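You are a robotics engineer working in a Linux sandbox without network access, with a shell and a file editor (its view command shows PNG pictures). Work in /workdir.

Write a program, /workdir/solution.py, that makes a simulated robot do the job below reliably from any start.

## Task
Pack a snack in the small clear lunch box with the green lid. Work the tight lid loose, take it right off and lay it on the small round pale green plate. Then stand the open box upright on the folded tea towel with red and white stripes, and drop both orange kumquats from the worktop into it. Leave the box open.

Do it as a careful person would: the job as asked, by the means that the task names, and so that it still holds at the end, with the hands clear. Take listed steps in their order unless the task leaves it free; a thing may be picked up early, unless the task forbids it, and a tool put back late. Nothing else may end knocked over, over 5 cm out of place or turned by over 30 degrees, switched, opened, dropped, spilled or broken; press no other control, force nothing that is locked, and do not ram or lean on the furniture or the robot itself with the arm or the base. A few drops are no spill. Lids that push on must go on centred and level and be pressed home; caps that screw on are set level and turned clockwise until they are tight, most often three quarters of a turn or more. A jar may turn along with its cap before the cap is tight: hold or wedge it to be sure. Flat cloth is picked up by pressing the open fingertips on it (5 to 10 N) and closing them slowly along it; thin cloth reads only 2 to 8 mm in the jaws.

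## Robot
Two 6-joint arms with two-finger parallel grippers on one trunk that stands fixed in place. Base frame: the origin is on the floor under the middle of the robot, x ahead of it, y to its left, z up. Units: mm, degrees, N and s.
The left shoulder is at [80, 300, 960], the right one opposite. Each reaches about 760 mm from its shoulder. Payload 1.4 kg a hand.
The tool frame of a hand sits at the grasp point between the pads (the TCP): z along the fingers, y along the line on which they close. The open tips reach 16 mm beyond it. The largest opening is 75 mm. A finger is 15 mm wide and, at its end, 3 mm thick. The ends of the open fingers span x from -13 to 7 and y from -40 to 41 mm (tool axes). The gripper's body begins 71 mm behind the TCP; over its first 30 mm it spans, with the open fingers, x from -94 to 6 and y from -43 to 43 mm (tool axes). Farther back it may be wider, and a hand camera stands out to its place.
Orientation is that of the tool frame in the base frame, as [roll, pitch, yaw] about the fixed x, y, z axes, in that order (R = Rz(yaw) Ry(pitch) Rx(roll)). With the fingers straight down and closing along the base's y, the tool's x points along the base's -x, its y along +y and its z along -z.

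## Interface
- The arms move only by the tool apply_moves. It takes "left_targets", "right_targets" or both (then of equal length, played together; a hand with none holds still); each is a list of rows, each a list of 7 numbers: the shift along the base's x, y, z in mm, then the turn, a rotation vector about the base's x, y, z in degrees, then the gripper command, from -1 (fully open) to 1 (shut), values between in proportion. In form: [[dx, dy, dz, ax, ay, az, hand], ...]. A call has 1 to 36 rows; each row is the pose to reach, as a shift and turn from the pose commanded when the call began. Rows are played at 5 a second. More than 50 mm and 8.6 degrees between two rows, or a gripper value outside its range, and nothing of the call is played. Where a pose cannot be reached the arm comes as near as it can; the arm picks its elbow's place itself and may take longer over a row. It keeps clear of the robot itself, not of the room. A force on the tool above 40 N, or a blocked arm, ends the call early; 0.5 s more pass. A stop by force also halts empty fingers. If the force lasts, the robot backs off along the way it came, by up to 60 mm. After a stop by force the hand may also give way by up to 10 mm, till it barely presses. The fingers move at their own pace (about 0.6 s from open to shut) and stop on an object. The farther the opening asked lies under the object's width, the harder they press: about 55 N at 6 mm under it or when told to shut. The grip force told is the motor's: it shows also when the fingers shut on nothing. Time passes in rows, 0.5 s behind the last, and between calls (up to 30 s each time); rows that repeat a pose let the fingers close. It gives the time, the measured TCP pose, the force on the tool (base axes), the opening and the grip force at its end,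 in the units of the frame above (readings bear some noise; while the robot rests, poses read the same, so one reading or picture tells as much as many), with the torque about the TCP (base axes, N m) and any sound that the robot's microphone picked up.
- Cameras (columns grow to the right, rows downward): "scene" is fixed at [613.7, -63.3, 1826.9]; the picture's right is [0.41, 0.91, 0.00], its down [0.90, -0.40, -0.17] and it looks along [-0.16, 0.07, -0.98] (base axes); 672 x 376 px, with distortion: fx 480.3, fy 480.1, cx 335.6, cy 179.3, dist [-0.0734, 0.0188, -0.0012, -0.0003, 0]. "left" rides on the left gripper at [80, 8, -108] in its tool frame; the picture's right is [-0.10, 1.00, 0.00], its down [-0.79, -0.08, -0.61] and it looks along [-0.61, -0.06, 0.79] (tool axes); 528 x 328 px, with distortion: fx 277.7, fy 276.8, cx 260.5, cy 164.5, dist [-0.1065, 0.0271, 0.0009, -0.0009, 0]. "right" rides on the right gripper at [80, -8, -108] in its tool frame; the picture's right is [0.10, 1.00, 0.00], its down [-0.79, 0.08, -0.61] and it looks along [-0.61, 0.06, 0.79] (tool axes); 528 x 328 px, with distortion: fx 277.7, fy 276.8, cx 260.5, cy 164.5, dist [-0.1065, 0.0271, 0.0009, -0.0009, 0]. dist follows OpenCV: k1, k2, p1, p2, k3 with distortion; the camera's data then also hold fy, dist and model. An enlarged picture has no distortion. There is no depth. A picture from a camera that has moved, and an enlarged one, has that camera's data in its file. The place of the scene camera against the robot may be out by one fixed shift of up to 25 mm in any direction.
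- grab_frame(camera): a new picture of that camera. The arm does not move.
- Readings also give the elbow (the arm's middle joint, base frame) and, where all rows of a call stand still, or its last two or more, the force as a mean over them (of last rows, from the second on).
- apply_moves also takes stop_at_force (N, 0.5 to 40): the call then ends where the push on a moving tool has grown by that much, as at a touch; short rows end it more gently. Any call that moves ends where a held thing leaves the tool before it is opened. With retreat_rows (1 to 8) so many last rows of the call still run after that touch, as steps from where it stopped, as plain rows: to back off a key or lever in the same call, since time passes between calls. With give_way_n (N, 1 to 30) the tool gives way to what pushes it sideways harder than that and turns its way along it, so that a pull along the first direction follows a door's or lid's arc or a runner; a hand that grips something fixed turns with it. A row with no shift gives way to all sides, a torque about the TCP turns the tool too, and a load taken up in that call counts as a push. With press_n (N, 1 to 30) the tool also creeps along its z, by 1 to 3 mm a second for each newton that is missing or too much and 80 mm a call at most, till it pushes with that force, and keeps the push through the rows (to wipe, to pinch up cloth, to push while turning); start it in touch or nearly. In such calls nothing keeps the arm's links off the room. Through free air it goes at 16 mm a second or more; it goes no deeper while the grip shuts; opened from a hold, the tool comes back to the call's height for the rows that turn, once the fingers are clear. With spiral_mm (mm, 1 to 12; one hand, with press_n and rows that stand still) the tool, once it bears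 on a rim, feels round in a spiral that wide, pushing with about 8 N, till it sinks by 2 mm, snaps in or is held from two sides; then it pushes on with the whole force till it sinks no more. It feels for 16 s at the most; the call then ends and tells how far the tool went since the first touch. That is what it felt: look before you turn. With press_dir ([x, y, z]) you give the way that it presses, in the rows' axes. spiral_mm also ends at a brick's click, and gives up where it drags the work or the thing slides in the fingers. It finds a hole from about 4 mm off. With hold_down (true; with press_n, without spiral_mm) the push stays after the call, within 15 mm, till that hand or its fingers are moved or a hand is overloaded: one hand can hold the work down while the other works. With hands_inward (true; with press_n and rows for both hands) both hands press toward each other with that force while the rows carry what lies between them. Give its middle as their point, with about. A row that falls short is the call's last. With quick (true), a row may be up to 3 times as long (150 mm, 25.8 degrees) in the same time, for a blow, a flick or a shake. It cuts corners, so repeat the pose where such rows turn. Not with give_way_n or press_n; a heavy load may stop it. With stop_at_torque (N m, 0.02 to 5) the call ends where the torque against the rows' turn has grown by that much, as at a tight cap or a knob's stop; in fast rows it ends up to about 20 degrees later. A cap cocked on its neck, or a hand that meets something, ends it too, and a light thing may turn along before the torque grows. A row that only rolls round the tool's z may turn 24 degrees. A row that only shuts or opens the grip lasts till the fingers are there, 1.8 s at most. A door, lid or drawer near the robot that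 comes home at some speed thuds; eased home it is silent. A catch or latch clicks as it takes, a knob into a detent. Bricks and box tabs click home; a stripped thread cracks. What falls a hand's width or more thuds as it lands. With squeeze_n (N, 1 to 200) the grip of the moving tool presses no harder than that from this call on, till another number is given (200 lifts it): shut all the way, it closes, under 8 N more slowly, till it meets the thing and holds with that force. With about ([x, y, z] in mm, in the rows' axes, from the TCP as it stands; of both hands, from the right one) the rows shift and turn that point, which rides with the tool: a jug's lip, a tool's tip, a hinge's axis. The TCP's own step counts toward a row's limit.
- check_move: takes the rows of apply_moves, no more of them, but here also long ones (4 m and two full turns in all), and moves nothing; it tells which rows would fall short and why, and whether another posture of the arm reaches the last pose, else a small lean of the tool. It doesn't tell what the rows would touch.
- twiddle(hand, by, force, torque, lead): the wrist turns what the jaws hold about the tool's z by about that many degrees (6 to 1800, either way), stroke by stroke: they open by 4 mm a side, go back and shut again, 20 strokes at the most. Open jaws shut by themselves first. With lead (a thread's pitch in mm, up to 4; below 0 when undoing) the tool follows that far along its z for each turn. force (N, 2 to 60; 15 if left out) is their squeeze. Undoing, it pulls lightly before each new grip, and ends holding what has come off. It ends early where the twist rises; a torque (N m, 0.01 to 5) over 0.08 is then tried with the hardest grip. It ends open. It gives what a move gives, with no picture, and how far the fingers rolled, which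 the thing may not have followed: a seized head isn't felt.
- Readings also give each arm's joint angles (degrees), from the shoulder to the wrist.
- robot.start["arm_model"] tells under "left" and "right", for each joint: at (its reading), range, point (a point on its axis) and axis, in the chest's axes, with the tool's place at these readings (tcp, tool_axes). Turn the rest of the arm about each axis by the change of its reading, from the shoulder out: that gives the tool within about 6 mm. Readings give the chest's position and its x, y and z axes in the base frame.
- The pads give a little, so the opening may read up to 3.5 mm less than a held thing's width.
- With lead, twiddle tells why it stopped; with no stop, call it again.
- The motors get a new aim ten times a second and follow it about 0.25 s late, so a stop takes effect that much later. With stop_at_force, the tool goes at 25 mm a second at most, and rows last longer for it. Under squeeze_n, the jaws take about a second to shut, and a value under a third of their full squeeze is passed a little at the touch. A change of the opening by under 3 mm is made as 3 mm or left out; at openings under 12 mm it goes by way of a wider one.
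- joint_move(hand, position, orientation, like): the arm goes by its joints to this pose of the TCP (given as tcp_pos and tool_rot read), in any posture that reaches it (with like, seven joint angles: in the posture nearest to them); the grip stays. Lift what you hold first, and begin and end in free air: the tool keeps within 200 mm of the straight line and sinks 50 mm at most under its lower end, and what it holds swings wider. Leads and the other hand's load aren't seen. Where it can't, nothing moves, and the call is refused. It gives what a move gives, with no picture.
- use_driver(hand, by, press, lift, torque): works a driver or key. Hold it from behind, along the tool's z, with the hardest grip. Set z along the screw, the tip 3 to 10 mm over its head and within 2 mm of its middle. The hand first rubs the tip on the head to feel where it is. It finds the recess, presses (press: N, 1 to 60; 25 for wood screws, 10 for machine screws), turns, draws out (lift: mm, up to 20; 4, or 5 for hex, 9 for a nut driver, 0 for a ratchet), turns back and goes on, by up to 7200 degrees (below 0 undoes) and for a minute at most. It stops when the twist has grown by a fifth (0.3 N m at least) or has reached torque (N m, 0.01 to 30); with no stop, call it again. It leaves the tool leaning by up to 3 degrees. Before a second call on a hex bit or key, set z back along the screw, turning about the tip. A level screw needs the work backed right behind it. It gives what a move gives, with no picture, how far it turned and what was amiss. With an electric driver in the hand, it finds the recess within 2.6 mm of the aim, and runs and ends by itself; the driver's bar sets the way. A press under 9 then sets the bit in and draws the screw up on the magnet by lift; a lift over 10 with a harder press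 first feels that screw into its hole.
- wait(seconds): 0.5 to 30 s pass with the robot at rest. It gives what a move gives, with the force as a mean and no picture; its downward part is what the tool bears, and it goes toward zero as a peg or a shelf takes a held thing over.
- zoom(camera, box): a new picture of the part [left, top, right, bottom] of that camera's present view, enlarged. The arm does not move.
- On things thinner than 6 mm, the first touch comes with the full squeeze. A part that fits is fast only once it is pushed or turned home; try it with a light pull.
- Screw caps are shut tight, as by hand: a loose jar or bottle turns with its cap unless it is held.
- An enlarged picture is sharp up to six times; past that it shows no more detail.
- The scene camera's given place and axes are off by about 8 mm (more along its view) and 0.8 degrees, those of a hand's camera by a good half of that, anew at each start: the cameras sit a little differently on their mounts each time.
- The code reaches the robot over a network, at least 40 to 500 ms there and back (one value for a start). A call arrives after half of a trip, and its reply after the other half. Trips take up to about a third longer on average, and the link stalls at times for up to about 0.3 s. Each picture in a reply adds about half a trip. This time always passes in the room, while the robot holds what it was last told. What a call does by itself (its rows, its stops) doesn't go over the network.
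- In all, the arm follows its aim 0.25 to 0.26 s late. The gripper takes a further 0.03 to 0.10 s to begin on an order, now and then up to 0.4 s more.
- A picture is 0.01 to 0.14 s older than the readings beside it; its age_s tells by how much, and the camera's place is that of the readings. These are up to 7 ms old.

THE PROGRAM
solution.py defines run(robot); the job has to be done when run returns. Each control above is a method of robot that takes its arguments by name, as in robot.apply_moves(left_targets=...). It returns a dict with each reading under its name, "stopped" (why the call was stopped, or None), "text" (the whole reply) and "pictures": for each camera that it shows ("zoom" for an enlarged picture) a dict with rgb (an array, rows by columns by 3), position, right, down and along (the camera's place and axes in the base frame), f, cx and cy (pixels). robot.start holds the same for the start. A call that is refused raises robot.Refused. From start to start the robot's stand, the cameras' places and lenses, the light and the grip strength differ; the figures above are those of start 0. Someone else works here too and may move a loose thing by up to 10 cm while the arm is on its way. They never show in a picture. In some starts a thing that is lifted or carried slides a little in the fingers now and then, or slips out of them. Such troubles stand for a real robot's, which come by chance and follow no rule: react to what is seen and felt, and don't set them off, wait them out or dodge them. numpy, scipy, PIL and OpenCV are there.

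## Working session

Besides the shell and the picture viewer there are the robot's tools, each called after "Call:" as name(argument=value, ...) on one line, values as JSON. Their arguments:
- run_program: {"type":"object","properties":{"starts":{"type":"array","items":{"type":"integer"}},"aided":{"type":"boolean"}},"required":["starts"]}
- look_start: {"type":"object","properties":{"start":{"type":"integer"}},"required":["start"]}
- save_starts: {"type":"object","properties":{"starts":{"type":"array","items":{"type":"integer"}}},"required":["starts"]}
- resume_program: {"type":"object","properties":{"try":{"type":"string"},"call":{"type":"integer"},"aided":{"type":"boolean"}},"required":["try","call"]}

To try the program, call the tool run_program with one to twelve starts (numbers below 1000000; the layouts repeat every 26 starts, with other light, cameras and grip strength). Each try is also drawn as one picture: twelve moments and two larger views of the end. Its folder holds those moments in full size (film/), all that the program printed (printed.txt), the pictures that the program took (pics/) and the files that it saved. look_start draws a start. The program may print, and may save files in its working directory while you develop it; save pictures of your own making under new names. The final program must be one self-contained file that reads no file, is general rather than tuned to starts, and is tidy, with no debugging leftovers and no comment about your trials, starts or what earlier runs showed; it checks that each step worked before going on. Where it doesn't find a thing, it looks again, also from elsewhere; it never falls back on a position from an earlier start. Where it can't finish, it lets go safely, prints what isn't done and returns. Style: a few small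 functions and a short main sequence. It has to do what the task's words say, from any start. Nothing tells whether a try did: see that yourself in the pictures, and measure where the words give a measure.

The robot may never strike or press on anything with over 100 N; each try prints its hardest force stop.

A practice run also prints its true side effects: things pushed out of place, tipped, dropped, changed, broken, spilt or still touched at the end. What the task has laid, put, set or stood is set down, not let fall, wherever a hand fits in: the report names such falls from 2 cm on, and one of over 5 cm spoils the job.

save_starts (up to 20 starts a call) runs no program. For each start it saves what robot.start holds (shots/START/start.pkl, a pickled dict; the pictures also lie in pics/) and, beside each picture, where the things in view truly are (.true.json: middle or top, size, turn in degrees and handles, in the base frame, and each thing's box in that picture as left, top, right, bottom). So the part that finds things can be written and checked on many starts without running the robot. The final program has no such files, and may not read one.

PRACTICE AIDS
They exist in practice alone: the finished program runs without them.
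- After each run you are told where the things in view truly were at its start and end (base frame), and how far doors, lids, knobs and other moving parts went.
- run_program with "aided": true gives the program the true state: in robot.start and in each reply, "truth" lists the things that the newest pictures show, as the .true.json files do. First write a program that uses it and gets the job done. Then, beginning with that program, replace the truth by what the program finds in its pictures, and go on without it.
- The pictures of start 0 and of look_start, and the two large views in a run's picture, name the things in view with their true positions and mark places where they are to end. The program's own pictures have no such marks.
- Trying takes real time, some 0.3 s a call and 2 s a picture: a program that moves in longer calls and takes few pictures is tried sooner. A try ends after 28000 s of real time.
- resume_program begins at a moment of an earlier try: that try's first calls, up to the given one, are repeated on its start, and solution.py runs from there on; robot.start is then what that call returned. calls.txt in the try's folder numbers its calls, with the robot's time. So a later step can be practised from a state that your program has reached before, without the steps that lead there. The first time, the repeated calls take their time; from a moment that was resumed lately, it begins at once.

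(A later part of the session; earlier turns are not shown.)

View /workdir/dev/v.png

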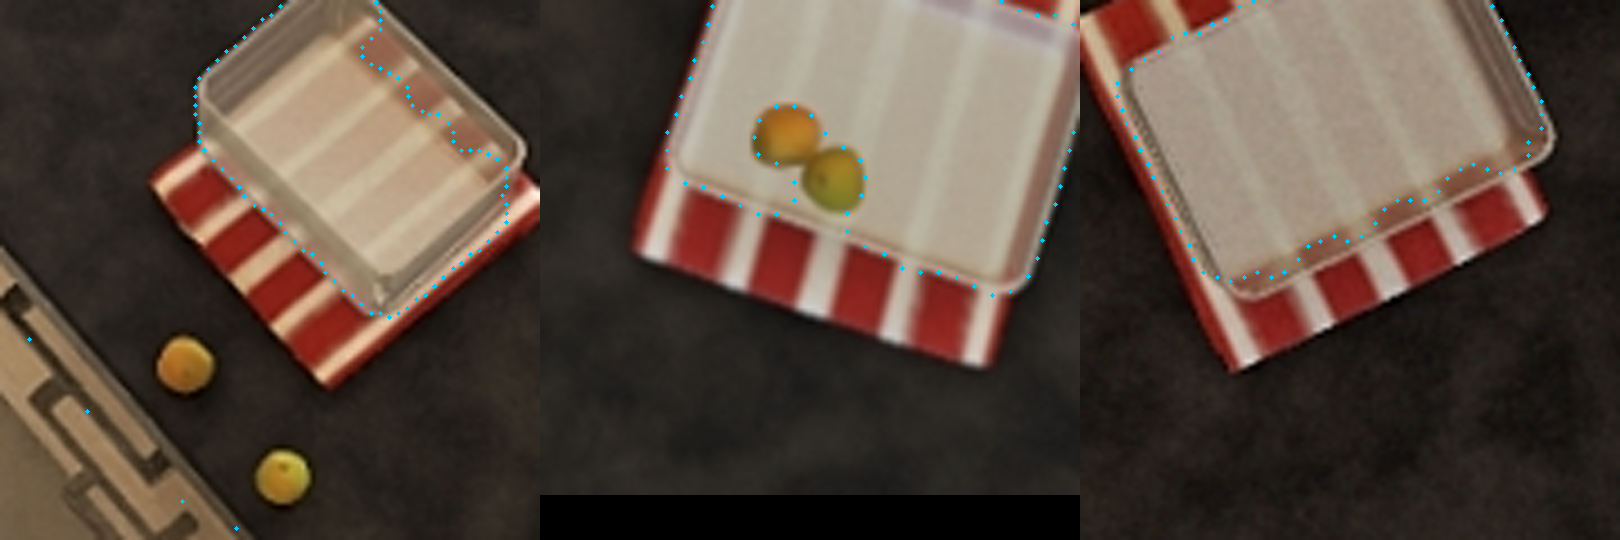

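```bash
cd /workdir; wc -l dev/p/*.py; cat dev/p/a_core.py dev/p/b_body.py
```

```text
  188 dev/p/a_core.py
   63 dev/p/b_body.py
  240 dev/p/c_sight.py
  277 dev/p/d_open.py
  768 total
"""Opens the lunch box, lays its lid on the plate, stands the box on the towel and puts the kumquats in.

Units are mm, degrees and N. A pose is a pair (position, rotation matrix) in the base frame.
"""
from collections import namedtuple
from contextlib import suppress

import cv2
import numpy as np
from scipy.optimize import least_squares

X, Y, Z = np.eye(3)
BOX = np.array([104.0, 144.0, 66.0])        # sizes of the things
LID = np.array([110.0, 150.0, 4.0])
PLATE = np.array([160.0, 160.0, 20.0])
TOWEL = np.array([162.0, 158.0, 17.0])
KUMQUAT = np.array([26.0, 26.0, 26.0])

PRY_FORCES = 15, 19, 23, 23

MAX_OPENING = 75.0
TIP = np.array([0.0, 0.0, 16.0])            # fingertips, in the tool frame
TIP_CORNER = np.array([-7.0, 0.0, 16.0])    # their corner away from the camera
JOINTS = [0, 1, 3, 4, 5, 6]                 # the readings hold a dummy third joint
STIFFNESS = np.array([80.0, 80.0, 80.0, 10.0, 10.0, 10.0])  # N m per radian
STILL, MAX_LAG = 0.12, 2.5                  # joint angles: too small to bother with; most that friction holds back


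class Failed(Exception):
    """A step that could not be done."""


# ---------------------------------------------------------------- geometry

def rot(vector):
    return cv2.Rodrigues(np.radians(np.asarray(vector, float)))[0]


def rotvec(matrix):
    return np.degrees(cv2.Rodrigues(matrix)[0][:, 0])


def aim(heading, tilt, roll=0.0):
    """Tool orientation: the fingers lean from straight down by tilt, toward heading."""
    return rot(heading * Z) @ rot((180 - tilt) * Y) @ rot(roll * Z)


def bearing(vector):
    return np.degrees(np.arctan2(vector[1], vector[0]))


def apart(one, other):
    return np.linalg.norm(one[:2] - other[:2])


def slab(size, radius, bevel):
    """Points that span a level slab with round corners and bevelled edges, from the middle of its top."""
    angles = np.radians(np.arange(5.625, 360, 11.25))
    ring = np.c_[np.cos(angles), np.sin(angles)]
    corners = np.sign(ring) * (np.array(size[:2]) / 2 - radius)
    levels = ((0, bevel), (-bevel, 0), (bevel - size[2], 0), (-size[2], bevel))
    return np.vstack([np.c_[corners + (radius - inset) * ring, np.full(len(ring), z)] for z, inset in levels])


def placed(points, place):
    """Points of a thing that stands at place = (x, y, z, yaw)."""
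    return points @ rot(place[3] * Z).T + place[:3]


def tool_at(point, orientation, part=np.zeros(3)):
    """The pose that puts a part of the tool at a point."""
    return point - orientation @ part, orientation


def outside(model, points):
    """How far each 2D point lies outside the convex hull of the model points."""
    hull = model[cv2.convexHull((model * 1000).astype(np.float32), returnPoints=False)[:, 0]]
    edges = np.roll(hull, -1, 0) - hull
    normals = np.c_[edges[:, 1], -edges[:, 0]] / (np.linalg.norm(edges, axis=1)[:, None] + 1e-12)
    return (points @ normals.T - (hull * normals).sum(1)).max(1)


def area(points):
    return cv2.contourArea(cv2.convexHull((points * 1000).astype(np.float32))) if len(points) > 2 else 0.0


def rectangle(points):
    """The place of the least rectangle round level points, with its long side along y; and its length."""
    centre, sides, angle = cv2.minAreaRect(points[:, :2].astype(np.float32))
    return np.r_[centre, points[0, 2], (angle + 90 * (sides[0] < sides[1])) % 180 - 90], max(sides)


def robust_fit(misfit, mean, root, coarse=None):
    """Values near mean (covariance root @ root.T) with the least misfit in pixels; also their covariance."""
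    unit = np.eye(root.shape[1])
    u = np.zeros(len(unit))
    for scale in (40, 30, 20, 10, 5, 2.5, 1.2, 0.7, 0.7):
        measure = coarse if coarse and scale > 20 else misfit
        r = measure(mean + root @ u)
        slope = np.array([measure(mean + root @ (u + 1e-3 * e)) - r for e in unit]).T * 1e3
        weight = 1 / (scale ** 2 + r ** 2)
        hessian = slope.T @ (slope * weight[:, None]) + unit
        u -= np.linalg.solve(hessian, slope.T @ (weight * r) + u)
    return mean + root @ u, root @ np.linalg.solve(hessian, root.T)


# ---------------------------------------------------------------- arms

class Arm:
    """Kinematics of one arm, with what was last read from it and asked of it."""

    def __init__(self, start, name):
        model = start["arm_model"][name]
        self.name = name
        self.side = 1 if name == "left" else -1
        self.zero, self.limits, self.axes, self.points = (
            np.array(model[key], float)[JOINTS] for key in ("at", "range", "axis", "point"))
        self.points += start["chest position"]
        self.tool = np.add(model["tcp"], start["chest position"]), np.transpose(model["tool_axes"])
        self.offsets = np.zeros(6)      # true joint angles less their readings
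        self.lag = np.zeros((2, 6))     # how far a joint stops from its command, going down and going up
        self.read(start)
        self.command = self.joints.copy()
        self.opening = MAX_OPENING
        self.taken_at = None            # the pose in which the jaws took what they hold

    def read(self, reply):
        self.joints = np.array(reply[self.name + "_joint angles"], float)[JOINTS]
        self.width = reply[self.name + "_width"]

    def chain(self, joints):
        """Tool position and orientation, and each joint's axis and place."""
        turn, shift, axes, places = np.eye(3), np.zeros(3), [], []
        for axis, point, angle in zip(self.axes, self.points, joints - self.zero):
            axes.append(turn @ axis)
            places.append(turn @ point + shift)
            turn = turn @ rot(axis * angle)
            shift = places[-1] - turn @ point
        return turn @ self.tool[0] + shift, turn @ self.tool[1], np.array(axes), np.array(places)

    def pose(self):
        return self.chain(self.joints + self.offsets)[:2]

    def solve(self, position, orientation, spare=0.5):
        """Joint readings that bring the tool to a pose, or None if it is out of reach."""
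        def miss(joints):
            p, r = self.chain(joints + self.offsets)[:2]
            return np.r_[p - position, 3 * rotvec(r @ orientation.T)]
        fit = least_squares(miss, self.zero, bounds=(self.limits[:, 0] + spare, self.limits[:, 1] - spare))
        return fit.x if np.linalg.norm(fit.fun) < 0.5 else None

    def reach(self, position, orientation):
        joints = self.solve(position, orientation)
        if joints is None:
            raise Failed(f"the {self.name} hand cannot reach {np.round(position)}")
        return joints

    def miss(self, joints):
        """Distance of the tool from where these readings would put it."""
        return np.linalg.norm(self.chain(joints)[0] - self.chain(self.joints)[0])

    def command_for(self, joints):
        """The command that ends at these readings in spite of friction."""
        way = joints - self.joints
        lag = np.where(way > 0, self.lag[1], self.lag[0])
        return joints + np.where(abs(way) > STILL, lag, self.command - self.joints)

    def learn_lag(self, way):
        for i in np.flatnonzero(abs(way) > STILL):
            self.lag[int(way[i] > 0), i] = np.clip(self.command[i] - self.joints[i], -MAX_LAG, MAX_LAG)

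    def wind_up(self, joints, force):
        """How far the soft joints must be driven past a posture to push with the fingertips."""
        position, orientation, axes, places = self.chain(joints)
        torque = np.cross(axes, position + orientation @ TIP_CORNER - places) @ force / 1000
        return np.degrees(torque / STIFFNESS)

    def rows(self, command, opening, count):
        """Rows that take the joints evenly from the present command to a new one."""
        p0, r0 = self.chain(self.command)[:2]
        poses = [self.chain(q)[:2] for q in np.linspace(self.command, command, count + 1)[1:]]
        jaw_rows = np.clip(abs(opening - self.opening) // 3.5, 1, count)
        grips = 1 - 2 * np.interp(np.arange(count) + 1, [0, jaw_rows], [self.opening, opening]) / MAX_OPENING
        return np.array([[*(p - p0), *rotvec(r @ r0.T), grip] for (p, r), grip in zip(poses, grips)])


def reachable(arm, poses):
    return all(arm.solve(*pose, spare=2) is not None for pose in poses)


class Body:
    """Both arms of the robot, moved by true poses."""

    def __init__(self, robot):
        self.robot = robot
        self.arms = self.left, self.right = [Arm(robot.start, name) for name in ("left", "right")]
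        self.heard = ""

    def note(self, reply):
        self.heard += " ".join(line for line in reply["text"].splitlines() if line.startswith("heard"))
        return reply

    def play(self, commands, openings, step=30.0, least=1, **options):
        """Drive arms to joint commands and jaws to openings."""
        goals = {arm: (commands.get(arm, arm.command), openings.get(arm, arm.opening))
                 for arm in self.arms if arm in commands or arm in openings}
        strides = np.abs(np.diff([arm.rows(*goal, 8) for arm, goal in goals.items()], axis=1, prepend=0))
        pace = max(np.linalg.norm(strides[..., :3], axis=2).max() / step,
                   np.linalg.norm(strides[..., 3:6], axis=2).max() / min(7.0, step / 3))
        count = max(least, int(8 * pace) + 1)
        if count > 35:
            half = {arm: (arm.command + goal[0]) / 2 for arm, goal in goals.items()}
            self.play(half, openings, step, **options)
            return self.play(commands, {}, step, **options)
        targets = {}
        for arm, goal in goals.items():
            rows = arm.rows(*goal, count).tolist()
            targets[arm.name + "_targets"] = rows + rows[-1:]
            arm.command, arm.opening = goal
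        reply = self.note(self.robot.apply_moves(**targets, **options))
        for arm in self.arms:
            arm.read(reply)
            if reply["stopped"]:
                arm.command = arm.joints.copy()
        if reply["stopped"]:
            raise Failed(f"a move was stopped: {reply['stopped']}")

    def move(self, poses, opening=None, within=None, **options):
        """Move hands to poses through free air; with within, go on till they are that near."""
        goals = {arm: arm.reach(*pose) for arm, pose in poses.items()}
        openings = {} if opening is None else dict.fromkeys(poses, opening)
        for _ in range(5):
            ways = {arm: goal - arm.joints for arm, goal in goals.items()}
            commands = {arm: arm.command_for(goal) for arm, goal in goals.items()}
            self.play(commands, openings, **options)
            for arm in goals:
                arm.learn_lag(ways[arm])
            if within is None or all(arm.miss(goal) < within for arm, goal in goals.items()):
                break

    def grip(self, arm, force, thickness):
        """Shut the jaws on a thing that is at least so thick."""
        arm.opening = 0
        self.play({}, {arm: 0}, least=2, squeeze_n=force)
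        if arm.width < thickness:
            raise Failed(f"the {arm.name} hand took hold of nothing")
        arm.taken_at = arm.pose()

    def let_go(self, arm, opening):
        arm.opening, arm.taken_at = arm.width, None
        self.play({}, {arm: opening}, least=3)
```

```bash
cd /workdir; cat dev/p/c_sight.py
```

```text
# ---------------------------------------------------------------- pictures

BLEED = 0.4     # pixels by which a bright thing spreads over a dark ground
REACH = 850     # things farther from the robot are not looked at


def lens(picture):
    matrix = np.array([[picture["f"], 0, picture["cx"]], [0, picture.get("fy", picture["f"]), picture["cy"]], [0, 0, 1]])
    return matrix, np.array(picture.get("dist", np.zeros(5)), float)


def rays(picture, pixels):
    """Pixels as points on the plane one unit in front of the camera."""
    return cv2.undistortPointsIter(np.reshape(pixels, (-1, 1, 2)).astype(float), *lens(picture),
                                   None, None, (3, 20, 1e-6))[:, 0]


def pixels_of(picture, seen):
    return cv2.projectPoints(np.c_[seen, np.ones(len(seen))], np.zeros(3), np.zeros(3), *lens(picture))[0][:, 0]


def planes(picture):
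    return cv2.split(cv2.GaussianBlur(picture["rgb"].astype(np.float32), (0, 0), 0.7))


def tidied(mask, operation, size):
    mask = cv2.morphologyEx(mask.astype(np.uint8), operation, cv2.getStructuringElement(cv2.MORPH_ELLIPSE, (size, size)))
    return mask * np.float32(100), mask > 0


def green_colour(red, green, blue):
    score = green - np.maximum(red, blue)
    return score, (score > 0.2 * (green + 8)) & (score > 12)


def pale_green_colour(red, green, blue):
    return green, (green > 70) & (green > 0.9 * red) & (green < 1.25 * red) & (blue < 0.8 * green)


def milky_colour(red, green, blue):
    grey = (green > 60) & (blue > 0.62 * green) & (green > 0.7 * red) & (green < 1.15 * red)
    return tidied(grey, cv2.MORPH_OPEN, 13)


def red_stripes(red, green, blue):
    return tidied((red > 55) & (green < 0.55 * red) & (blue > 0.55 * green), cv2.MORPH_CLOSE, 25)


def orange_colour(red, green, blue):
    return red - blue, (red > 65) & (blue < 0.46 * green) & (green > 0.5 * red) & (green < 1.1 * red)


Kind = namedtuple("Kind", "name colour shape height")
THE_LID = Kind("lid", green_colour, slab(LID + [-0.5, 0, 2.5], 3, 1.8), LID[2])
THE_BOX = Kind("box", milky_colour, slab(BOX, 10, 1), BOX[2])
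THE_PLATE = Kind("plate", pale_green_colour, slab(PLATE * [1, 1, 0.2], 80, 1), PLATE[2])
THE_TOWEL = Kind("tea towel", red_stripes, slab(TOWEL, 5, 4), TOWEL[2])
A_KUMQUAT = Kind("kumquat", orange_colour, slab(KUMQUAT, 13, 8), KUMQUAT[2])


def patches(mask, least):
    """The connected parts of a mask with at least so many pixels, each as a mask."""
    mask = cv2.morphologyEx(mask.astype(np.uint8), cv2.MORPH_OPEN, np.ones((3, 3)))
    count, labels, stats, _ = cv2.connectedComponentsWithStats(mask)
    return [labels == i for i in range(1, count) if stats[i, cv2.CC_STAT_AREA] >= least]


def outline(score, patch, count=70):
    """Points on the edge of a patch, put to a fraction of a pixel where the score falls to half."""
    contours = cv2.findContours(patch.astype(np.uint8), cv2.RETR_EXTERNAL, cv2.CHAIN_APPROX_NONE)[0]
    points = max(contours, key=len)[:, 0].astype(float)
    along = np.roll(points, -3, 0) - np.roll(points, 3, 0)
    normals = np.c_[-along[:, 1], along[:, 0]] / (np.linalg.norm(along, axis=1)[:, None] + 1e-9)
    keep = np.flatnonzero((points > 5).all(1) & (points < np.array(patch.shape[::-1]) - 6).all(1))
    keep = keep[::max(1, len(keep) // count)]
    if len(keep) < 12:
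        return None
    steps = np.arange(-4, 4.01, 0.25)
    across = (points[keep, None] + normals[keep, None] * steps[:, None]).astype(np.float32)
    profile = cv2.remap(score, across[..., 0], across[..., 1], cv2.INTER_LINEAR)
    low, high = profile[:, -4:].mean(1)[:, None], profile[:, 2:10].max(1)[:, None] * 0.96
    share = np.clip((profile - low) / np.maximum(high - low, 1), 0, 1)
    share[np.arange(len(steps)) < share.argmax(1)[:, None]] = 1
    return points[keep] + normals[keep] * (share.sum(1) * 0.25 - 4.125 - BLEED)[:, None]


class Sight:
    """The cameras, and a running estimate of how far they and the joints are from their readings.

    Each picture of the lid, whose size is known, refines that estimate together with the lid's place.
    """

    OFFSETS = {"left": np.r_[0:6], "right": np.r_[6:12]}
    MOUNTS = {"left": np.r_[12:18], "right": np.r_[18:24], "scene": np.r_[24:30]}
    PLAY, PLACE = np.r_[30:36], np.r_[36:40]
    DOUBT = np.r_[[0.8, 1, 1.2, 2, 2, 2.5] * 2, [4.5, 4.5, 4.5, 0.45, 0.45, 0.45] * 2, 15, 15, 15, 0.05, 0.05, 0.6,
                  0.25, 0.06, 0.06, 0.1, 0.3, 0.25, 60, 60, 60, 20]
    DRIFT = 0.08

    def __init__(self, body):
        self.body = body
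        self.mounts = {}
        for name, picture in body.robot.start["pictures"].items():
            position, axes = picture["position"], np.c_[picture["right"], picture["down"], picture["along"]]
            if name != "scene":
                tool, turn = getattr(body, name).tool
                position, axes = turn.T @ (position - tool), turn.T @ axes
            self.mounts[name] = position, rot(rotvec(axes))
        self.state = np.zeros(len(self.DOUBT))
        self.spread = np.diag(self.DOUBT ** 2)
        self.front = 0.0

    @property
    def lid(self):
        return self.state[self.PLACE].copy()

    @property
    def worktop(self):
        return self.lid[2] - LID[2] - BOX[2]

    def grab(self, camera):
        return self.body.note(self.body.robot.grab_frame(camera=camera))["pictures"][camera]

    def camera(self, name, state=None):
        """True position and axes of a camera."""
        state = self.state if state is None else state
        mount = state[self.MOUNTS[name]]
        position, axes = self.mounts[name][0] + mount[:3], rot(mount[3:]) @ self.mounts[name][1]
        if name == "scene":
            return position, axes
        arm = getattr(self.body, name)
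        tool, turn = arm.chain(arm.joints + state[self.OFFSETS[name]] + state[self.PLAY])[:2]
        return tool + turn @ position, turn @ axes

    def view(self, name, points, state=None):
        position, axes = self.camera(name, state)
        seen = (points - position) @ axes
        return seen[:, :2] / np.maximum(seen[:, 2:], 1)

    def on_level(self, name, seen, height):
        """Where rays of a camera meet a level plane."""
        position, axes = self.camera(name)
        ways = np.c_[seen, np.ones(len(seen))] @ axes.T
        return position + ways * ((height - position[2]) / np.minimum(ways[:, 2], -1e-3))[:, None]

    def forget(self, part, value, doubt):
        self.spread[part, :] = self.spread[:, part] = 0
        self.spread[part, part] = np.square(doubt)
        self.state[part] = value

    def take_in(self, name, picture, seen):
        """Refine the estimate with the lid's outline as a camera saw it; tells whether it fitted."""
        def misfit(state):
            return outside(self.view(name, placed(THE_LID.shape, state[self.PLACE]), state), seen) * picture["f"]

        def off_centre(state):
            model = self.view(name, placed(THE_LID.shape, state[self.PLACE]), state)
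            return np.tile(model.mean(0) - seen.mean(0), len(seen)) * picture["f"]

        self.forget(self.PLAY, 0, self.DOUBT[self.PLAY])
        if name in self.OFFSETS:
            self.spread[self.OFFSETS[name], self.OFFSETS[name]] += self.DRIFT ** 2
        for coarse in (None, off_centre):
            state, spread = robust_fit(misfit, self.state, np.linalg.cholesky(self.spread), coarse)
            if np.mean(abs(misfit(state)) < 1.2) > 0.6:
                self.state, self.spread = state, (spread + spread.T) / 2
                for arm in self.body.arms:
                    arm.offsets = state[self.OFFSETS[arm.name]]
                return True
        return False

    def refine(self, name):
        """Look at the lid, where it is thought to be, with a hand's camera."""
        picture = self.grab(name)
        score, mask = THE_LID.colour(*planes(picture))
        expected = self.view(name, placed(THE_LID.shape, self.lid))
        near = [patch for patch in patches(mask, 150)
                if outside(expected, rays(picture, np.argwhere(patch).mean(0)[::-1]))[0] < 0.25]
        return bool(near) and self.take_in(
            name, picture, rays(picture, outline(score, max(near, key=lambda patch: score[patch].sum()))))

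    def register(self):
        """Tie the scene camera to the lid, whose distance is told by its size."""
        picture = self.grab("scene")
        score, mask = THE_LID.colour(*planes(picture))
        eye = self.camera("scene")[0]
        for patch in sorted(patches(mask, 400), key=lambda patch: -score[patch].sum())[:1]:
            seen = rays(picture, outline(score, patch))
            place, length = rectangle(self.on_level("scene", seen, eye[2] - 1000))
            self.state[self.PLACE] = np.r_[eye + (place[:3] - eye) * LID[1] / length, place[3]]
            return self.take_in("scene", picture, seen)
        return False

    def find_front(self):
        """Find the x of the worktop's front edge: where the dark top begins, on the robot's side of the box."""
        picture = self.grab("scene")
        xs, ys = self.lid[0] + np.arange(-260.0, -50, 2), self.lid[1] + np.arange(-350.0, 450, 8)
        grid = np.stack([*np.meshgrid(xs, ys), np.full((len(ys), len(xs)), self.worktop)], -1)
        pixels = pixels_of(picture, self.view("scene", grid.reshape(-1, 3))).reshape(len(ys), -1, 2)
        grey = cv2.remap(np.log(10 + planes(picture)[1]), pixels.astype(np.float32), None, cv2.INTER_LINEAR,
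                         borderMode=cv2.BORDER_REPLICATE)
        self.front = xs[2 + (grey[:, :-3] - grey[:, 3:]).clip(-0.5, 0.5).mean(0).argmax()]

    def match(self, name, picture, seen, shape, top):
        """The level place of a shape that best fits an outline; None if the outline is of something else."""
        def misfit(place):
            return outside(self.view(name, placed(shape, place)), seen) * picture["f"]

        def share(points, place):
            return area(points) / area(self.view(name, placed(shape, place)))

        guess = rectangle(self.on_level(name, seen, top + shape[:, 2].mean()))[0]
        guess[2] = top
        if guess[0] < self.front or np.linalg.norm(guess[:2]) > REACH or not 0.3 < share(seen, guess) < 2:
            return None
        place = robust_fit(misfit, guess, np.diag([40.0, 40, 0, 20])[:, [0, 1, 3]])[0]
        pixel = np.linalg.norm(place[:3] - self.camera(name)[0]) / picture["f"]
        fitting = seen[abs(misfit(place)) * pixel < 2.5 + np.ptp(shape[:, 1]) / 100]
        self.last = len(fitting) / len(seen), share(fitting, place)
        return place if len(fitting) > 0.5 * len(seen) and share(fitting, place) > 0.35 else None

    def find(self, kind, name="scene", base=0.0):
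        """The places of all things of a kind that a camera now sees, if they stand so high over the worktop."""
        picture = self.grab(name)
        score, mask = kind.colour(*planes(picture))
        outlines = [outline(score, patch) for patch in patches(mask, np.ptp(kind.shape[:, 0]) ** 2 / 25)]
        places = [self.match(name, picture, rays(picture, pixels), kind.shape, self.worktop + base + kind.height)
                  for pixels in outlines if pixels is not None]
        return [place for place in places if place is not None]

    def follow_lid(self, place):
        self.forget(self.PLACE[[0, 1, 3]], place[[0, 1, 3]], [2.0, 2.0, 1.0])

    def vantage(self, arm, target, orientation, distance):
        """The tool pose with this orientation from which the hand's camera sees target above the fingers."""
        position, axes = self.mounts[arm.name]
        ray = orientation @ axes @ [0, -0.32, 0.95]
        return target - distance * ray - orientation @ position, orientation
```

```bash
cd /workdir; cat dev/p/d_open.py
```

```text
# ---------------------------------------------------------------- looking about

def rest(body, *arms):
    """Bring hands up and back, out of the scene camera's way."""
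    body.move({arm: (np.array([340.0, 310 * arm.side, 1030]), aim(0, 30)) for arm in arms or body.arms})


def learn_arm(body, sight, arm):
    """Look at the lid from several sides with a hand's camera; tells whether enough of the views fitted."""
    views, fitted = [(-25, 65, -90), (0, 55, 0), (25, 55, 0), (15, 70, 90)], 0
    for view in views:
        turn, tilt, roll = view
        heading = bearing(sight.lid[:3] - arm.points[0]) - turn * arm.side
        pose = sight.vantage(arm, sight.lid[:3], aim(heading, tilt, roll * arm.side), 280)
        if reachable(arm, [pose]):
            body.move({arm: pose}, opening=0)
            if sight.refine(arm.name):
                fitted += 1
            elif views.count(view) == 1:
                views.append(view)
    rest(body, arm)
    return fitted >= 3


def calibrate(body):
    """Learn where the hands and the cameras truly are."""
    for _ in range(3):
        for arm in body.arms:
            arm.offsets = np.zeros(6)
        sight = Sight(body)
        if sight.register() and all(learn_arm(body, sight, arm) for arm in body.arms):
            sight.find_front()
            if any(apart(place, sight.lid) < 4 for place in sight.find(THE_LID, base=BOX[2])):
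                return sight
    raise Failed("the box with the green lid was not seen well enough")


def search(body, sight, kind, base=0.0, wanted=lambda place: True):
    """The places of the things of a kind: from the scene camera, or else from the hands' cameras."""
    places = list(filter(wanted, sight.find(kind, base=base)))
    for arm, y in ((arm, y) for y in (100, 300) for arm in body.arms):
        if not places:
            target = np.array([sight.front + 110, y * arm.side, sight.worktop])
            body.move({arm: sight.vantage(arm, target, aim(bearing(target - arm.points[0]), 30), 330)})
            places = list(filter(wanted, sight.find(kind, arm.name, base)))
            rest(body, arm)
    if not places:
        raise Failed(f"the {kind.name} was not found")
    return places


def look_again(sight, kind, place, camera="scene"):
    """Where a thing is now that was at a place a moment ago; that place itself if the thing is hidden."""
    places = sight.find(kind, camera, place[2] - kind.height - sight.worktop)
    return min((found for found in places if apart(found, place) < 130), key=lambda found: apart(found, place),
               default=place)


def home_in(sight, kind, place, approach, camera="scene"):
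    """Approach a thing and look again, till it is still where it was approached."""
    for _ in range(4):
        approach(place)
        place, before = look_again(sight, kind, place, camera), place
        if apart(place, before) < 10:
            return place
    raise Failed(f"the {kind.name} does not stay in place")


def confirm(sight, kind, goal, base, within):
    """The place of a thing that was put down at a goal."""
    for place in sight.find(kind, base=base):
        if apart(place, goal) < within:
            return place
    raise Failed(f"the {kind.name} is not where it was put")


# ---------------------------------------------------------------- loosening the lid

def pry_holds(body, lid):
    """For each hand: a point on the box's end wall just under the lid, the wall's normal, and the tool's orientation.

    The jaws stand upright. Those of the right hand lean a little, so that only the lower finger bears on the wall.
    """
    holds = {}
    for arm, orientation in ((body.left, aim(-58, 72, 90)), (body.right, aim(55, 82, -71.5))):
        point = placed(np.array([24 - BOX[0] / 2, arm.side * BOX[1] / 2, -LID[2] - 11]), lid)
        holds[arm] = point, rot(lid[3] * Z) @ Y * arm.side, rot(lid[3] * Z) @ orientation
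    return holds


def stand_off(body, holds, out, up=0.0, **options):
    body.move({arm: tool_at(point + out * normal + up * (Z - 0.4 * X), orientation, TIP_CORNER)
               for arm, (point, normal, orientation) in holds.items()}, opening=0, **options)


def squeeze(body, holds, force):
    """Press the fingertips on the box from both ends; the left one also keeps it down."""
    commands = {}
    for arm, (point, normal, orientation) in holds.items():
        joints = arm.reach(*tool_at(point, orientation, TIP_CORNER))
        push = -force * (normal + 0.2 * Z * (arm is body.left))
        commands[arm] = arm.command_for(joints + arm.wind_up(joints, push))
    body.play(commands, {}, step=12)


def loosen_lid(body, sight):
    """Hold the box between both hands and spread the right jaws under the lid's rim, ever harder, till it pops."""
    lid = search(body, sight, THE_LID, BOX[2])[0]
    sight.follow_lid(home_in(sight, THE_LID, lid, lambda place: stand_off(body, pry_holds(body, place), 30, 55)))
    for arm in body.arms:
        sight.refine(arm.name)
    for force in PRY_FORCES:
        holds = pry_holds(body, sight.lid)
        stand_off(body, holds, 10, within=2.5)
        if apart(look_again(sight, THE_LID, sight.lid), sight.lid) > 8:
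            raise Failed("the box was moved")
        squeeze(body, holds, 2)
        squeeze(body, holds, force)
        body.play({}, {body.right: 22}, least=6, squeeze_n=200)
        stand_off(body, holds, 14, -7, step=15)
        sight.follow_lid(look_again(sight, THE_LID, sight.lid))
        if "pop" in body.heard:
            return stand_off(body, holds, 30, 55)
    raise Failed("the lid stays tight")


# ---------------------------------------------------------------- moving the lid

def at_lid_edge(lid, depth, up=0.0):
    """The pose with the fingertips so far in over the lid's near edge, jaws upright."""
    return tool_at(placed(np.array([depth - LID[0] / 2, 0, up - LID[2] / 2]), lid), aim(lid[3], 90, -90), TIP)


def take_lid(body, sight):
    """Pinch the lid's narrow rim, set the lid down again overhanging the box, and lift it with a deep grip there.

    Gives the middle of the lid's near edge in the tool frame.
    """
    arm = body.right
    lid = search(body, sight, THE_LID, BOX[2])[0]
    sight.follow_lid(home_in(sight, THE_LID, lid, lambda place: body.move({arm: at_lid_edge(place, -70, 60)}, 24)))
    sight.refine(arm.name)
    lid = sight.lid
    body.move({arm: at_lid_edge(lid, -12)}, within=1.5)
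    body.move({arm: at_lid_edge(lid, 7)}, step=12)
    body.grip(arm, 25, 1)
    for depth, up in ((7, 14), (-18, 14), (-18, 2)):
        body.move({arm: at_lid_edge(lid, depth, up)}, step=15)
    body.let_go(arm, 20)
    lid = look_again(sight, THE_LID, np.r_[placed(-20 * X, lid), lid[3]])
    body.move({arm: at_lid_edge(lid, 19)}, step=15)
    body.grip(arm, 25, 1)
    body.move({arm: at_lid_edge(lid, 19, 25)})
    position, orientation = arm.pose()
    lid = look_again(sight, THE_LID, np.r_[lid[:2], position[2] + LID[2] / 2, lid[3]])
    return orientation.T @ (placed(-LID[0] / 2 * X - LID[2] / 2 * Z, lid) - position)


def over_plate(plate, edge, slope, pitch, up=0.0, back=0.0):
    """The pose that holds the lid's near edge (a point of the tool) so that the lid slopes down to the plate's far rim."""
    point = plate[:3] + LID[0] / 2 * X + LID[2] / 2 * Z - rot(slope * Y) @ X * LID[0] + up * Z
    return tool_at(point, aim(0, 90 - pitch, -90), edge * [1, 0, 1] + back * Z)


def lay_lid(body, sight):
    """Take the lid off and lay it on the plate: far edge first, then the lower finger dips away under the near edge."""
    arm = body.right
    rest(body)
    plate = search(body, sight, THE_PLATE)[0]
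    edge = take_lid(body, sight)
    plate = home_in(sight, THE_PLATE, look_again(sight, THE_PLATE, plate),
                    lambda place: body.move({arm: over_plate(place, edge, 10, 0, 55)}))
    body.move({arm: over_plate(plate, edge, 10, 10, 20)})
    body.move({arm: over_plate(plate, edge, 10, 10)}, step=15)
    body.let_go(arm, 16)
    body.move({arm: over_plate(plate, edge, 0, 30, 8, 6)}, opening=24, step=15)
    body.move({arm: over_plate(plate, edge, 0, 30, 10, 45)}, step=15)
    rest(body, arm)
    confirm(sight, THE_LID, plate, PLATE[2], 30)


# ---------------------------------------------------------------- the box and the kumquats

def at_box_wall(arm, box, tilt, up=0.0):
    """The pose with the fingers astride the box's end wall on this arm's side."""
    return placed(np.array([0, arm.side * (BOX[1] / 2 - 1), up - 13]), box), aim(box[3], tilt)


def squared(towel):
    """The place of the box when it stands in the middle of the towel, square with it."""
    return np.r_[towel[:2], towel[2] + BOX[2], (towel[3] + 45) % 90 - 45]


def stand_box(body, sight):
    """Carry the open box by an end wall and stand it on the towel."""
    box, towel = search(body, sight, THE_BOX)[0], search(body, sight, THE_TOWEL)[0]
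    arm, tilt = next(((arm, tilt) for tilt in range(45, 66, 5) for arm in body.arms if reachable(
        arm, [at_box_wall(arm, place, tilt, up) for place in (box, squared(towel)) for up in (0, 50)])), (None, None))
    if arm is None:
        raise Failed("no hand reaches both the box and the towel")
    box = home_in(sight, THE_BOX, box, lambda place: body.move({arm: at_box_wall(arm, place, tilt, 50)}, 36))
    body.move({arm: at_box_wall(arm, box, tilt)}, step=15, within=4)
    body.grip(arm, 25, 0.7)
    body.move({arm: at_box_wall(arm, box, tilt, 48)})
    goal = squared(look_again(sight, THE_TOWEL, towel))
    body.move({arm: at_box_wall(arm, goal, tilt, 23)}, within=4)
    body.move({arm: at_box_wall(arm, goal, tilt, -1)}, step=10)
    body.let_go(arm, 30)
    body.move({arm: at_box_wall(arm, goal, tilt, 50)})
    rest(body, arm)
    return confirm(sight, THE_BOX, goal, TOWEL[2], 25)


PINCH = np.array([-1.0, 0, 9.5])    # where a kumquat lies between the pads


def at_kumquat(arm, kumquat, up=0.0):
    return tool_at(kumquat[:3] + (up - KUMQUAT[2] / 2) * Z, aim(0.6 * bearing(kumquat[:3] - arm.points[0]), 42), PINCH)


def in_box(box, tilt, up=0.0):
    """The pose that holds a kumquat as low in the box as the fingers reach over its near wall."""
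    low = max(KUMQUAT[2] - BOX[2], 20 - 72 / np.tan(np.radians(tilt)))
    return tool_at(placed(np.array([24, 0, low + up]), box), aim(box[3], tilt), PINCH)


def pack_kumquat(body, sight, box):
    """Bring the loose kumquat nearest to the box into it."""
    arm = body.left
    kumquat = min(search(body, sight, A_KUMQUAT, wanted=lambda place: apart(place, box) > 75),
                  key=lambda place: apart(place, box))
    kumquat = home_in(sight, A_KUMQUAT, kumquat, lambda place: body.move({arm: at_kumquat(arm, place, 45)}, 56), arm.name)
    body.move({arm: at_kumquat(arm, kumquat)}, step=15, within=2.5)
    body.grip(arm, 5, 15)
    body.move({arm: at_kumquat(arm, kumquat, 115)})
    tilt = next((tilt for tilt in range(45, 70, 5) if reachable(arm, [in_box(box, tilt), in_box(box, tilt, 65)])), 70)
    body.move({arm: in_box(box, tilt, 65)})
    body.move({arm: in_box(box, tilt)}, step=15)
    body.let_go(arm, 45)
    body.move({arm: in_box(box, tilt, 65)})
    rest(body, arm)


# ---------------------------------------------------------------- the job

def withdraw(body):
    """Put back what a hand still holds, draw both hands clear and bring them to rest."""
    for arm in body.arms:
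        with suppress(Failed):
            if arm.taken_at is not None and arm.width > 0.7:
                position, orientation = arm.taken_at
                body.move({arm: (position + max(30, arm.pose()[0][2] - position[2]) * Z, orientation)})
                body.move({arm: arm.taken_at}, step=15)
        with suppress(Failed):
            if arm.taken_at is not None:
                body.let_go(arm, min(arm.width + 20, MAX_OPENING))
    for back, up in ((25, 0), (25, 50)):
        with suppress(Failed):
            low = {arm: arm.pose() for arm in body.arms if arm.pose()[0][2] < 1010}
            if low:
                body.move({arm: (p - back * r[:, 2] + up * Z, r) for arm, (p, r) in low.items()}, step=20)
    with suppress(Failed):
        rest(body)


def persist(step, body, *arguments):
    """Do a step; if it goes wrong, withdraw and begin it anew."""
    for tries_left in (3, 2, 1, 0):
        try:
            return step(body, *arguments)
        except Failed as trouble:
            print(f"{step.__name__}: {trouble}")
            withdraw(body)
            if not tries_left:
                raise
```

```bash
cd /workdir; cat dev/mk.sh dev/t_dbg.py dev/t7.py dev/t_wrap.py dev/rs.sh; cat dev/k15.py dev/k16.py dev/k4.py dev/rp.py dev/k10.py; ls runs | tail -30
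```

```text
#!/bin/sh
cd /workdir; cat dev/p/*.py "$@" > solution.py; python3 -m py_compile solution.py


np.set_printoptions(precision=1,suppress=True,linewidth=200)
import pickle,base64,sys
TRUTH={}
VERBOSE=[1]
def _who(n=2):
    f=sys._getframe(n); o=[]
    while f and len(o)<3:
        nm=f.f_code.co_name
        if nm not in ('play','move','g','note','<lambda>','<module>','run','grab','find','_who','jaws'): o.append('%s:%d'%(nm,f.f_lineno))
        f=f.f_back
    return '<'.join(o[:2])
def _truth(r):
    ks=[]
    for t in r.get('truth',[]) or []:
        if 'centre' not in t or 'drawer' in t['name'] or 'door' in t['name']: continue
        n=t['name']
        if n=='kumquat': n='kum%d'%(t['size'][0]>26.5) if False else 'kum%d'%len(ks); ks.append(1)
        if n.startswith('kum') and sum(x['name']=='kumquat' for x in r['truth'])<2:
            n=min(('kum0','kum1'),key=lambda k:np.linalg.norm(np.subtract(TRUTH.get(k,t)['centre'],t['centre'])))
        if n=='tumbler' or 'tilt' not in t: continue
        o=TRUTH.get(n); TRUTH[n]=t
        if o and (np.abs(np.subtract(o['centre'],t['centre'])).max()>1.5 or abs(o['tilt']-t['tilt'])>2):
            print('      T %s %s y%.0f t%.0f'%(n,[int(x) for x in t['centre']],t['yaw']+90,t['tilt']))
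class Counted:
    def __init__(s,r,n=0): s.r=r; s.n=n; s.start=r.start; s.Refused=r.Refused; _truth(r.start)
    def __getattr__(s,k):
        f=getattr(s.r,k)
        def g(**kw):
            s.n+=1; r=f(**kw); s.reply=r
            h=[l for l in r['text'].splitlines() if l.startswith('heard')]
            if h or r['stopped']: print('   !!',s.n,h,r['stopped'],r.get('time'),_who())
            _truth(r)
            return r
        return g
_play=Body.play
def play(self,commands,openings,*a,**k):
    try: _play(self,commands,openings,*a,**k)
    finally:
        r=self.robot.reply; w=_who()
        if VERBOSE[0] and not w.startswith(('rest','calib')):
            print(self.robot.n,'%.0fs'%r['time'],w,' | '.join('%s %s w%.1f F%s'%(a.name[0],a.pose()[0]+a.pose()[1]@TIP,a.width,np.round(r[a.name+'_wrist_force']).astype(int)) for a in self.arms if a in commands or a in openings))
Body.play=play
_find=Sight.find
DUMP=[]
def find(self,kind,name='scene',base=0.0):
    self.last=(0,0); f=_find(self,kind,name,base)
    DUMP.append(dict(n=self.body.robot.n,kind=kind.name,name=name,base=base,state=self.state.copy(),front=self.front,mounts=self.mounts,arms=[dict(a.__dict__) for a in self.body.arms],pic=self.body.robot.reply['pictures'][name],found=f,truth=dict(TRUTH)))
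    print(self.body.robot.n,'  see',kind.name,name,*f,np.round(self.last,2).tolist())
    return f
Sight.find=find
_refine=Sight.refine
def refine(self,name):
    ok=_refine(self,name)
    if not ok or not _who().startswith('calib'): print(self.body.robot.n,'  refine',name,ok,self.lid)
    return ok
Sight.refine=refine
def ck(name,body,sight,**extra):
    d=dict(arms=[dict(a.__dict__) for a in body.arms],body={k:v for k,v in body.__dict__.items() if k not in('arms','left','right','robot')},sight={k:v for k,v in sight.__dict__.items() if k!='body'},extra=extra,n=body.robot.n)
    pickle.dump(d,open('ck_%s.pkl'%name,'wb')); print('CK',name,'call',body.robot.n)
def restore(robot):
    d=pickle.loads(base64.b64decode(CKDATA))
    body=Body.__new__(Body); body.robot=Counted(robot,d['n']); body.__dict__.update(d.get('body',{'heard':d.get('heard')})); body.arms=[]
    for x in d['arms']:
        a=Arm.__new__(Arm); a.__dict__.update(x); body.arms.append(a)
    body.left,body.right=body.arms
    sight=Sight.__new__(Sight); sight.front=498; sight.__dict__.update(d['sight']); sight.body=body
    return body,sight,d['extra']
def zoom_tip(body,cam):
    body.robot.zoom(camera=cam,box=[200,85,330,175])
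def _run(robot):
    body=Body(Counted(robot)); rest(body); sight=calibrate(body); ck('cal',body,sight); print(sight.lid,sight.front)
    persist(loosen_lid,body,sight); ck('loose',body,sight)
    persist(lay_lid,body,sight); ck('laid',body,sight)
    box=persist(stand_box,body,sight); ck('stood',body,sight,box=box)
    for _ in range(2): persist(pack_kumquat,body,sight,box)
    sight.find(A_KUMQUAT,base=20); sight.find(THE_BOX,base=17)
def run(robot):
    import io,contextlib,traceback,gzip
    log=io.StringIO()
    with contextlib.redirect_stdout(log):
        try: _run(robot)
        except Exception as e: print('!! EXC',repr(e),[ '%s:%d'%(f.name,f.lineno) for f in traceback.extract_tb(e.__traceback__)][2:])
    open('log.txt','w').write(log.getvalue()); pickle.dump(DUMP,open('dump.pkl','wb'))
    print('\n'.join(l[:200] for l in log.getvalue().splitlines() if '!!' in l or (l[:1].islower() and ': ' in l)))
#!/bin/sh
# rs.sh run ckname tail
cd /workdir; (cat dev/p/*.py dev/t_dbg.py; echo "CKDATA='$(base64 -w0 runs/$1/ck_$2.pkl)'"; cat $3) > solution.py; python3 -m py_compile solution.py; grep "CK $2" runs/$1/printed.txt
from rp import *
exec(open('dev/p/d_open.py').read())
def sight_of(run,k,ck='cal'):
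    d=pickle.load(open(f'{run}/ck_{ck}.pkl','rb')); b=Body(Rb(k)); s=Sight(b); s.__dict__.update(d['sight']); s.front=480
    for a,x in zip(b.arms,d['arms']): a.offsets=x['offsets']
    return s
for k in (1,2,3,5,6):
    run=f'runs/024_start{k}'; s=sight_of(run,k,'laid')
    for f in sorted(glob.glob(run+'/pics/*.png'))[-12:]:
        name=f.split('_')[-1][:-4]; pic=load(f); set_joints(s,name,pic); s.grab=lambda n:pic; o=[]
        for kind in (THE_BOX,A_KUMQUAT):
            s.last=(0,0); o.append((*s.find(kind,name),np.round(s.last,2).tolist()))
        print(k,f.split('/')[-1],*o[0],'|',*o[1])
for arm in s.body.arms:
  for y in (100,300):
    t=np.array([610,y*arm.side,870.]); print(arm.solve(*s.vantage(arm,t,aim(bearing(t-arm.points[0]),30),330)))
from rp import *
from mont import mont
ims=[]
for f in ('runs/024_start1/pics/100_scene.png','runs/024_start3/pics/135_scene.png','runs/023_start0/pics/123_scene.png'):
    pic=load(f); P=planes(pic); red=THE_TOWEL.colour(*P)[1]; t=max(patches(red,300),key=np.sum); v,u=(np.argwhere(t).mean(0)-60).astype(int); u=max(u,0); v=max(v,0)
    score,mask=THE_BOX.colour(*P)
    im=cv2.resize(pic['rgb'][v:v+120,u:u+120],None,fx=4.5,fy=4.5,interpolation=cv2.INTER_CUBIC)
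    for p in patches(mask,400):
        o=outline(score,p)
        for q in ([] if o is None else o): cv2.circle(im,tuple(((q-[u,v]+.5)*4.5).astype(int)),2,(0,200,255),-1)
    ims.append(np.pad(im,((0,540-im.shape[0]),(0,540-im.shape[1]),(0,0))))
mont(ims,3,'dev/v.png',['']*3)
import sys,pickle,time,json,glob
sys.path.insert(0,'dev')
exec(''.join(open('dev/p/'+f).read() for f in ('a_core.py','b_body.py','c_sight.py')))
import lib
np.set_printoptions(precision=1,suppress=True,linewidth=200)
class Rb:
    def __init__(s,k): s.start=pickle.load(open(f'shots/{k}/start.pkl','rb'))
    def grab_frame(s,camera): return s.start
def truth(k): return json.load(open(glob.glob(f'shots/{k}/pics/*scene.true.json')[0]))['things']
if __name__=='__main__':
  for k in range(26):
    b=Body(Rb(k)); s=Sight(b); s.register(); g=s.lid
    t=[t for t in truth(k) if t['name']=='food box lid'][0]['centre']
    e=g-np.r_[t[:2],940,0]
    print(k,e,np.median(abs(s.last)).round(2),s.front_edge()-e[0], s.find_lid()-g)
# replay helpers: pictures of a run with the joints recovered from the camera pose
import sys,os; sys.path.insert(0,'dev')
from k4 import *
from PIL import Image
def load(f):
    j=json.load(open(f[:-4]+'.json')); j={k:(np.array(v) if isinstance(v,list) else v) for k,v in j.items()}
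    j['rgb']=np.array(Image.open(f).convert('RGB')); return j
def set_joints(s,name,pic):
    if name=='scene': return
    a=getattr(s.body,name); mp,mR=s.mounts[name]; R=np.c_[pic['right'],pic['down'],pic['along']]@mR.T; R=rot(rotvec(R)); p=pic['position']-R@mp
    o=a.offsets; a.offsets=np.zeros(6); q=a.solve(p,R,spare=0); a.offsets=o
    a.joints=q
import sys; sys.path.insert(0,'dev')
from k4 import *
_m=Sight.match
LOG=[]
def match(s,*a):
    s.last=None; r=_m(s,*a); LOG.append((r is not None,None if s.last is None else tuple(np.round(s.last,2)))); return r
Sight.match=match
for k in range(26):
    b=Body(Rb(k)); s=Sight(b); s.register(); T=truth(k)
    t=[t for t in T if t['name']=='food box lid'][0]['centre']; dy=t[1]+130
    e=s.lid[:2]-t[:2]; out=[]
    for kind,trs in ((THE_LID,[(620,-130)]),(THE_PLATE,[(600,-330)]),(THE_TOWEL,[(660,70)]),(A_KUMQUAT,[(530,-30),(529,50)]),(THE_BOX,[(620,-130)])):
        LOG.clear(); t0=time.time(); f=s.find(kind)
        o=[]
        for p in f:
            d=min((p[:2]-e-np.add(x,(0,dy)) for x in trs),key=np.linalg.norm); o.append('(%.1f %.1f%s)'%(*d,' %.0f'%p[3] if kind is THE_TOWEL else ''))
        out.append(kind.name[:3]+' '+''.join(o)+' '+' '.join('%s%.2f/%.2f'%('+-'[not l[0]],*l[1]) for l in LOG if l[1]))
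    print(k,'%.0f'%(s.front-e[0]),' | '.join(out))
004_start0
005_start0
006_start0
007_start0
008_start0
009_start0
010_start0
011_start0
012_start0
013_start0
014_start0
014_start1
014_start2
015_start0
015_start1
015_start2
016_start0
017_start0
018_start0
019_start0
020_start0
021_start0
022_start0
023_start0
024_start1
024_start2
024_start3
024_start4
024_start5
024_start6
```

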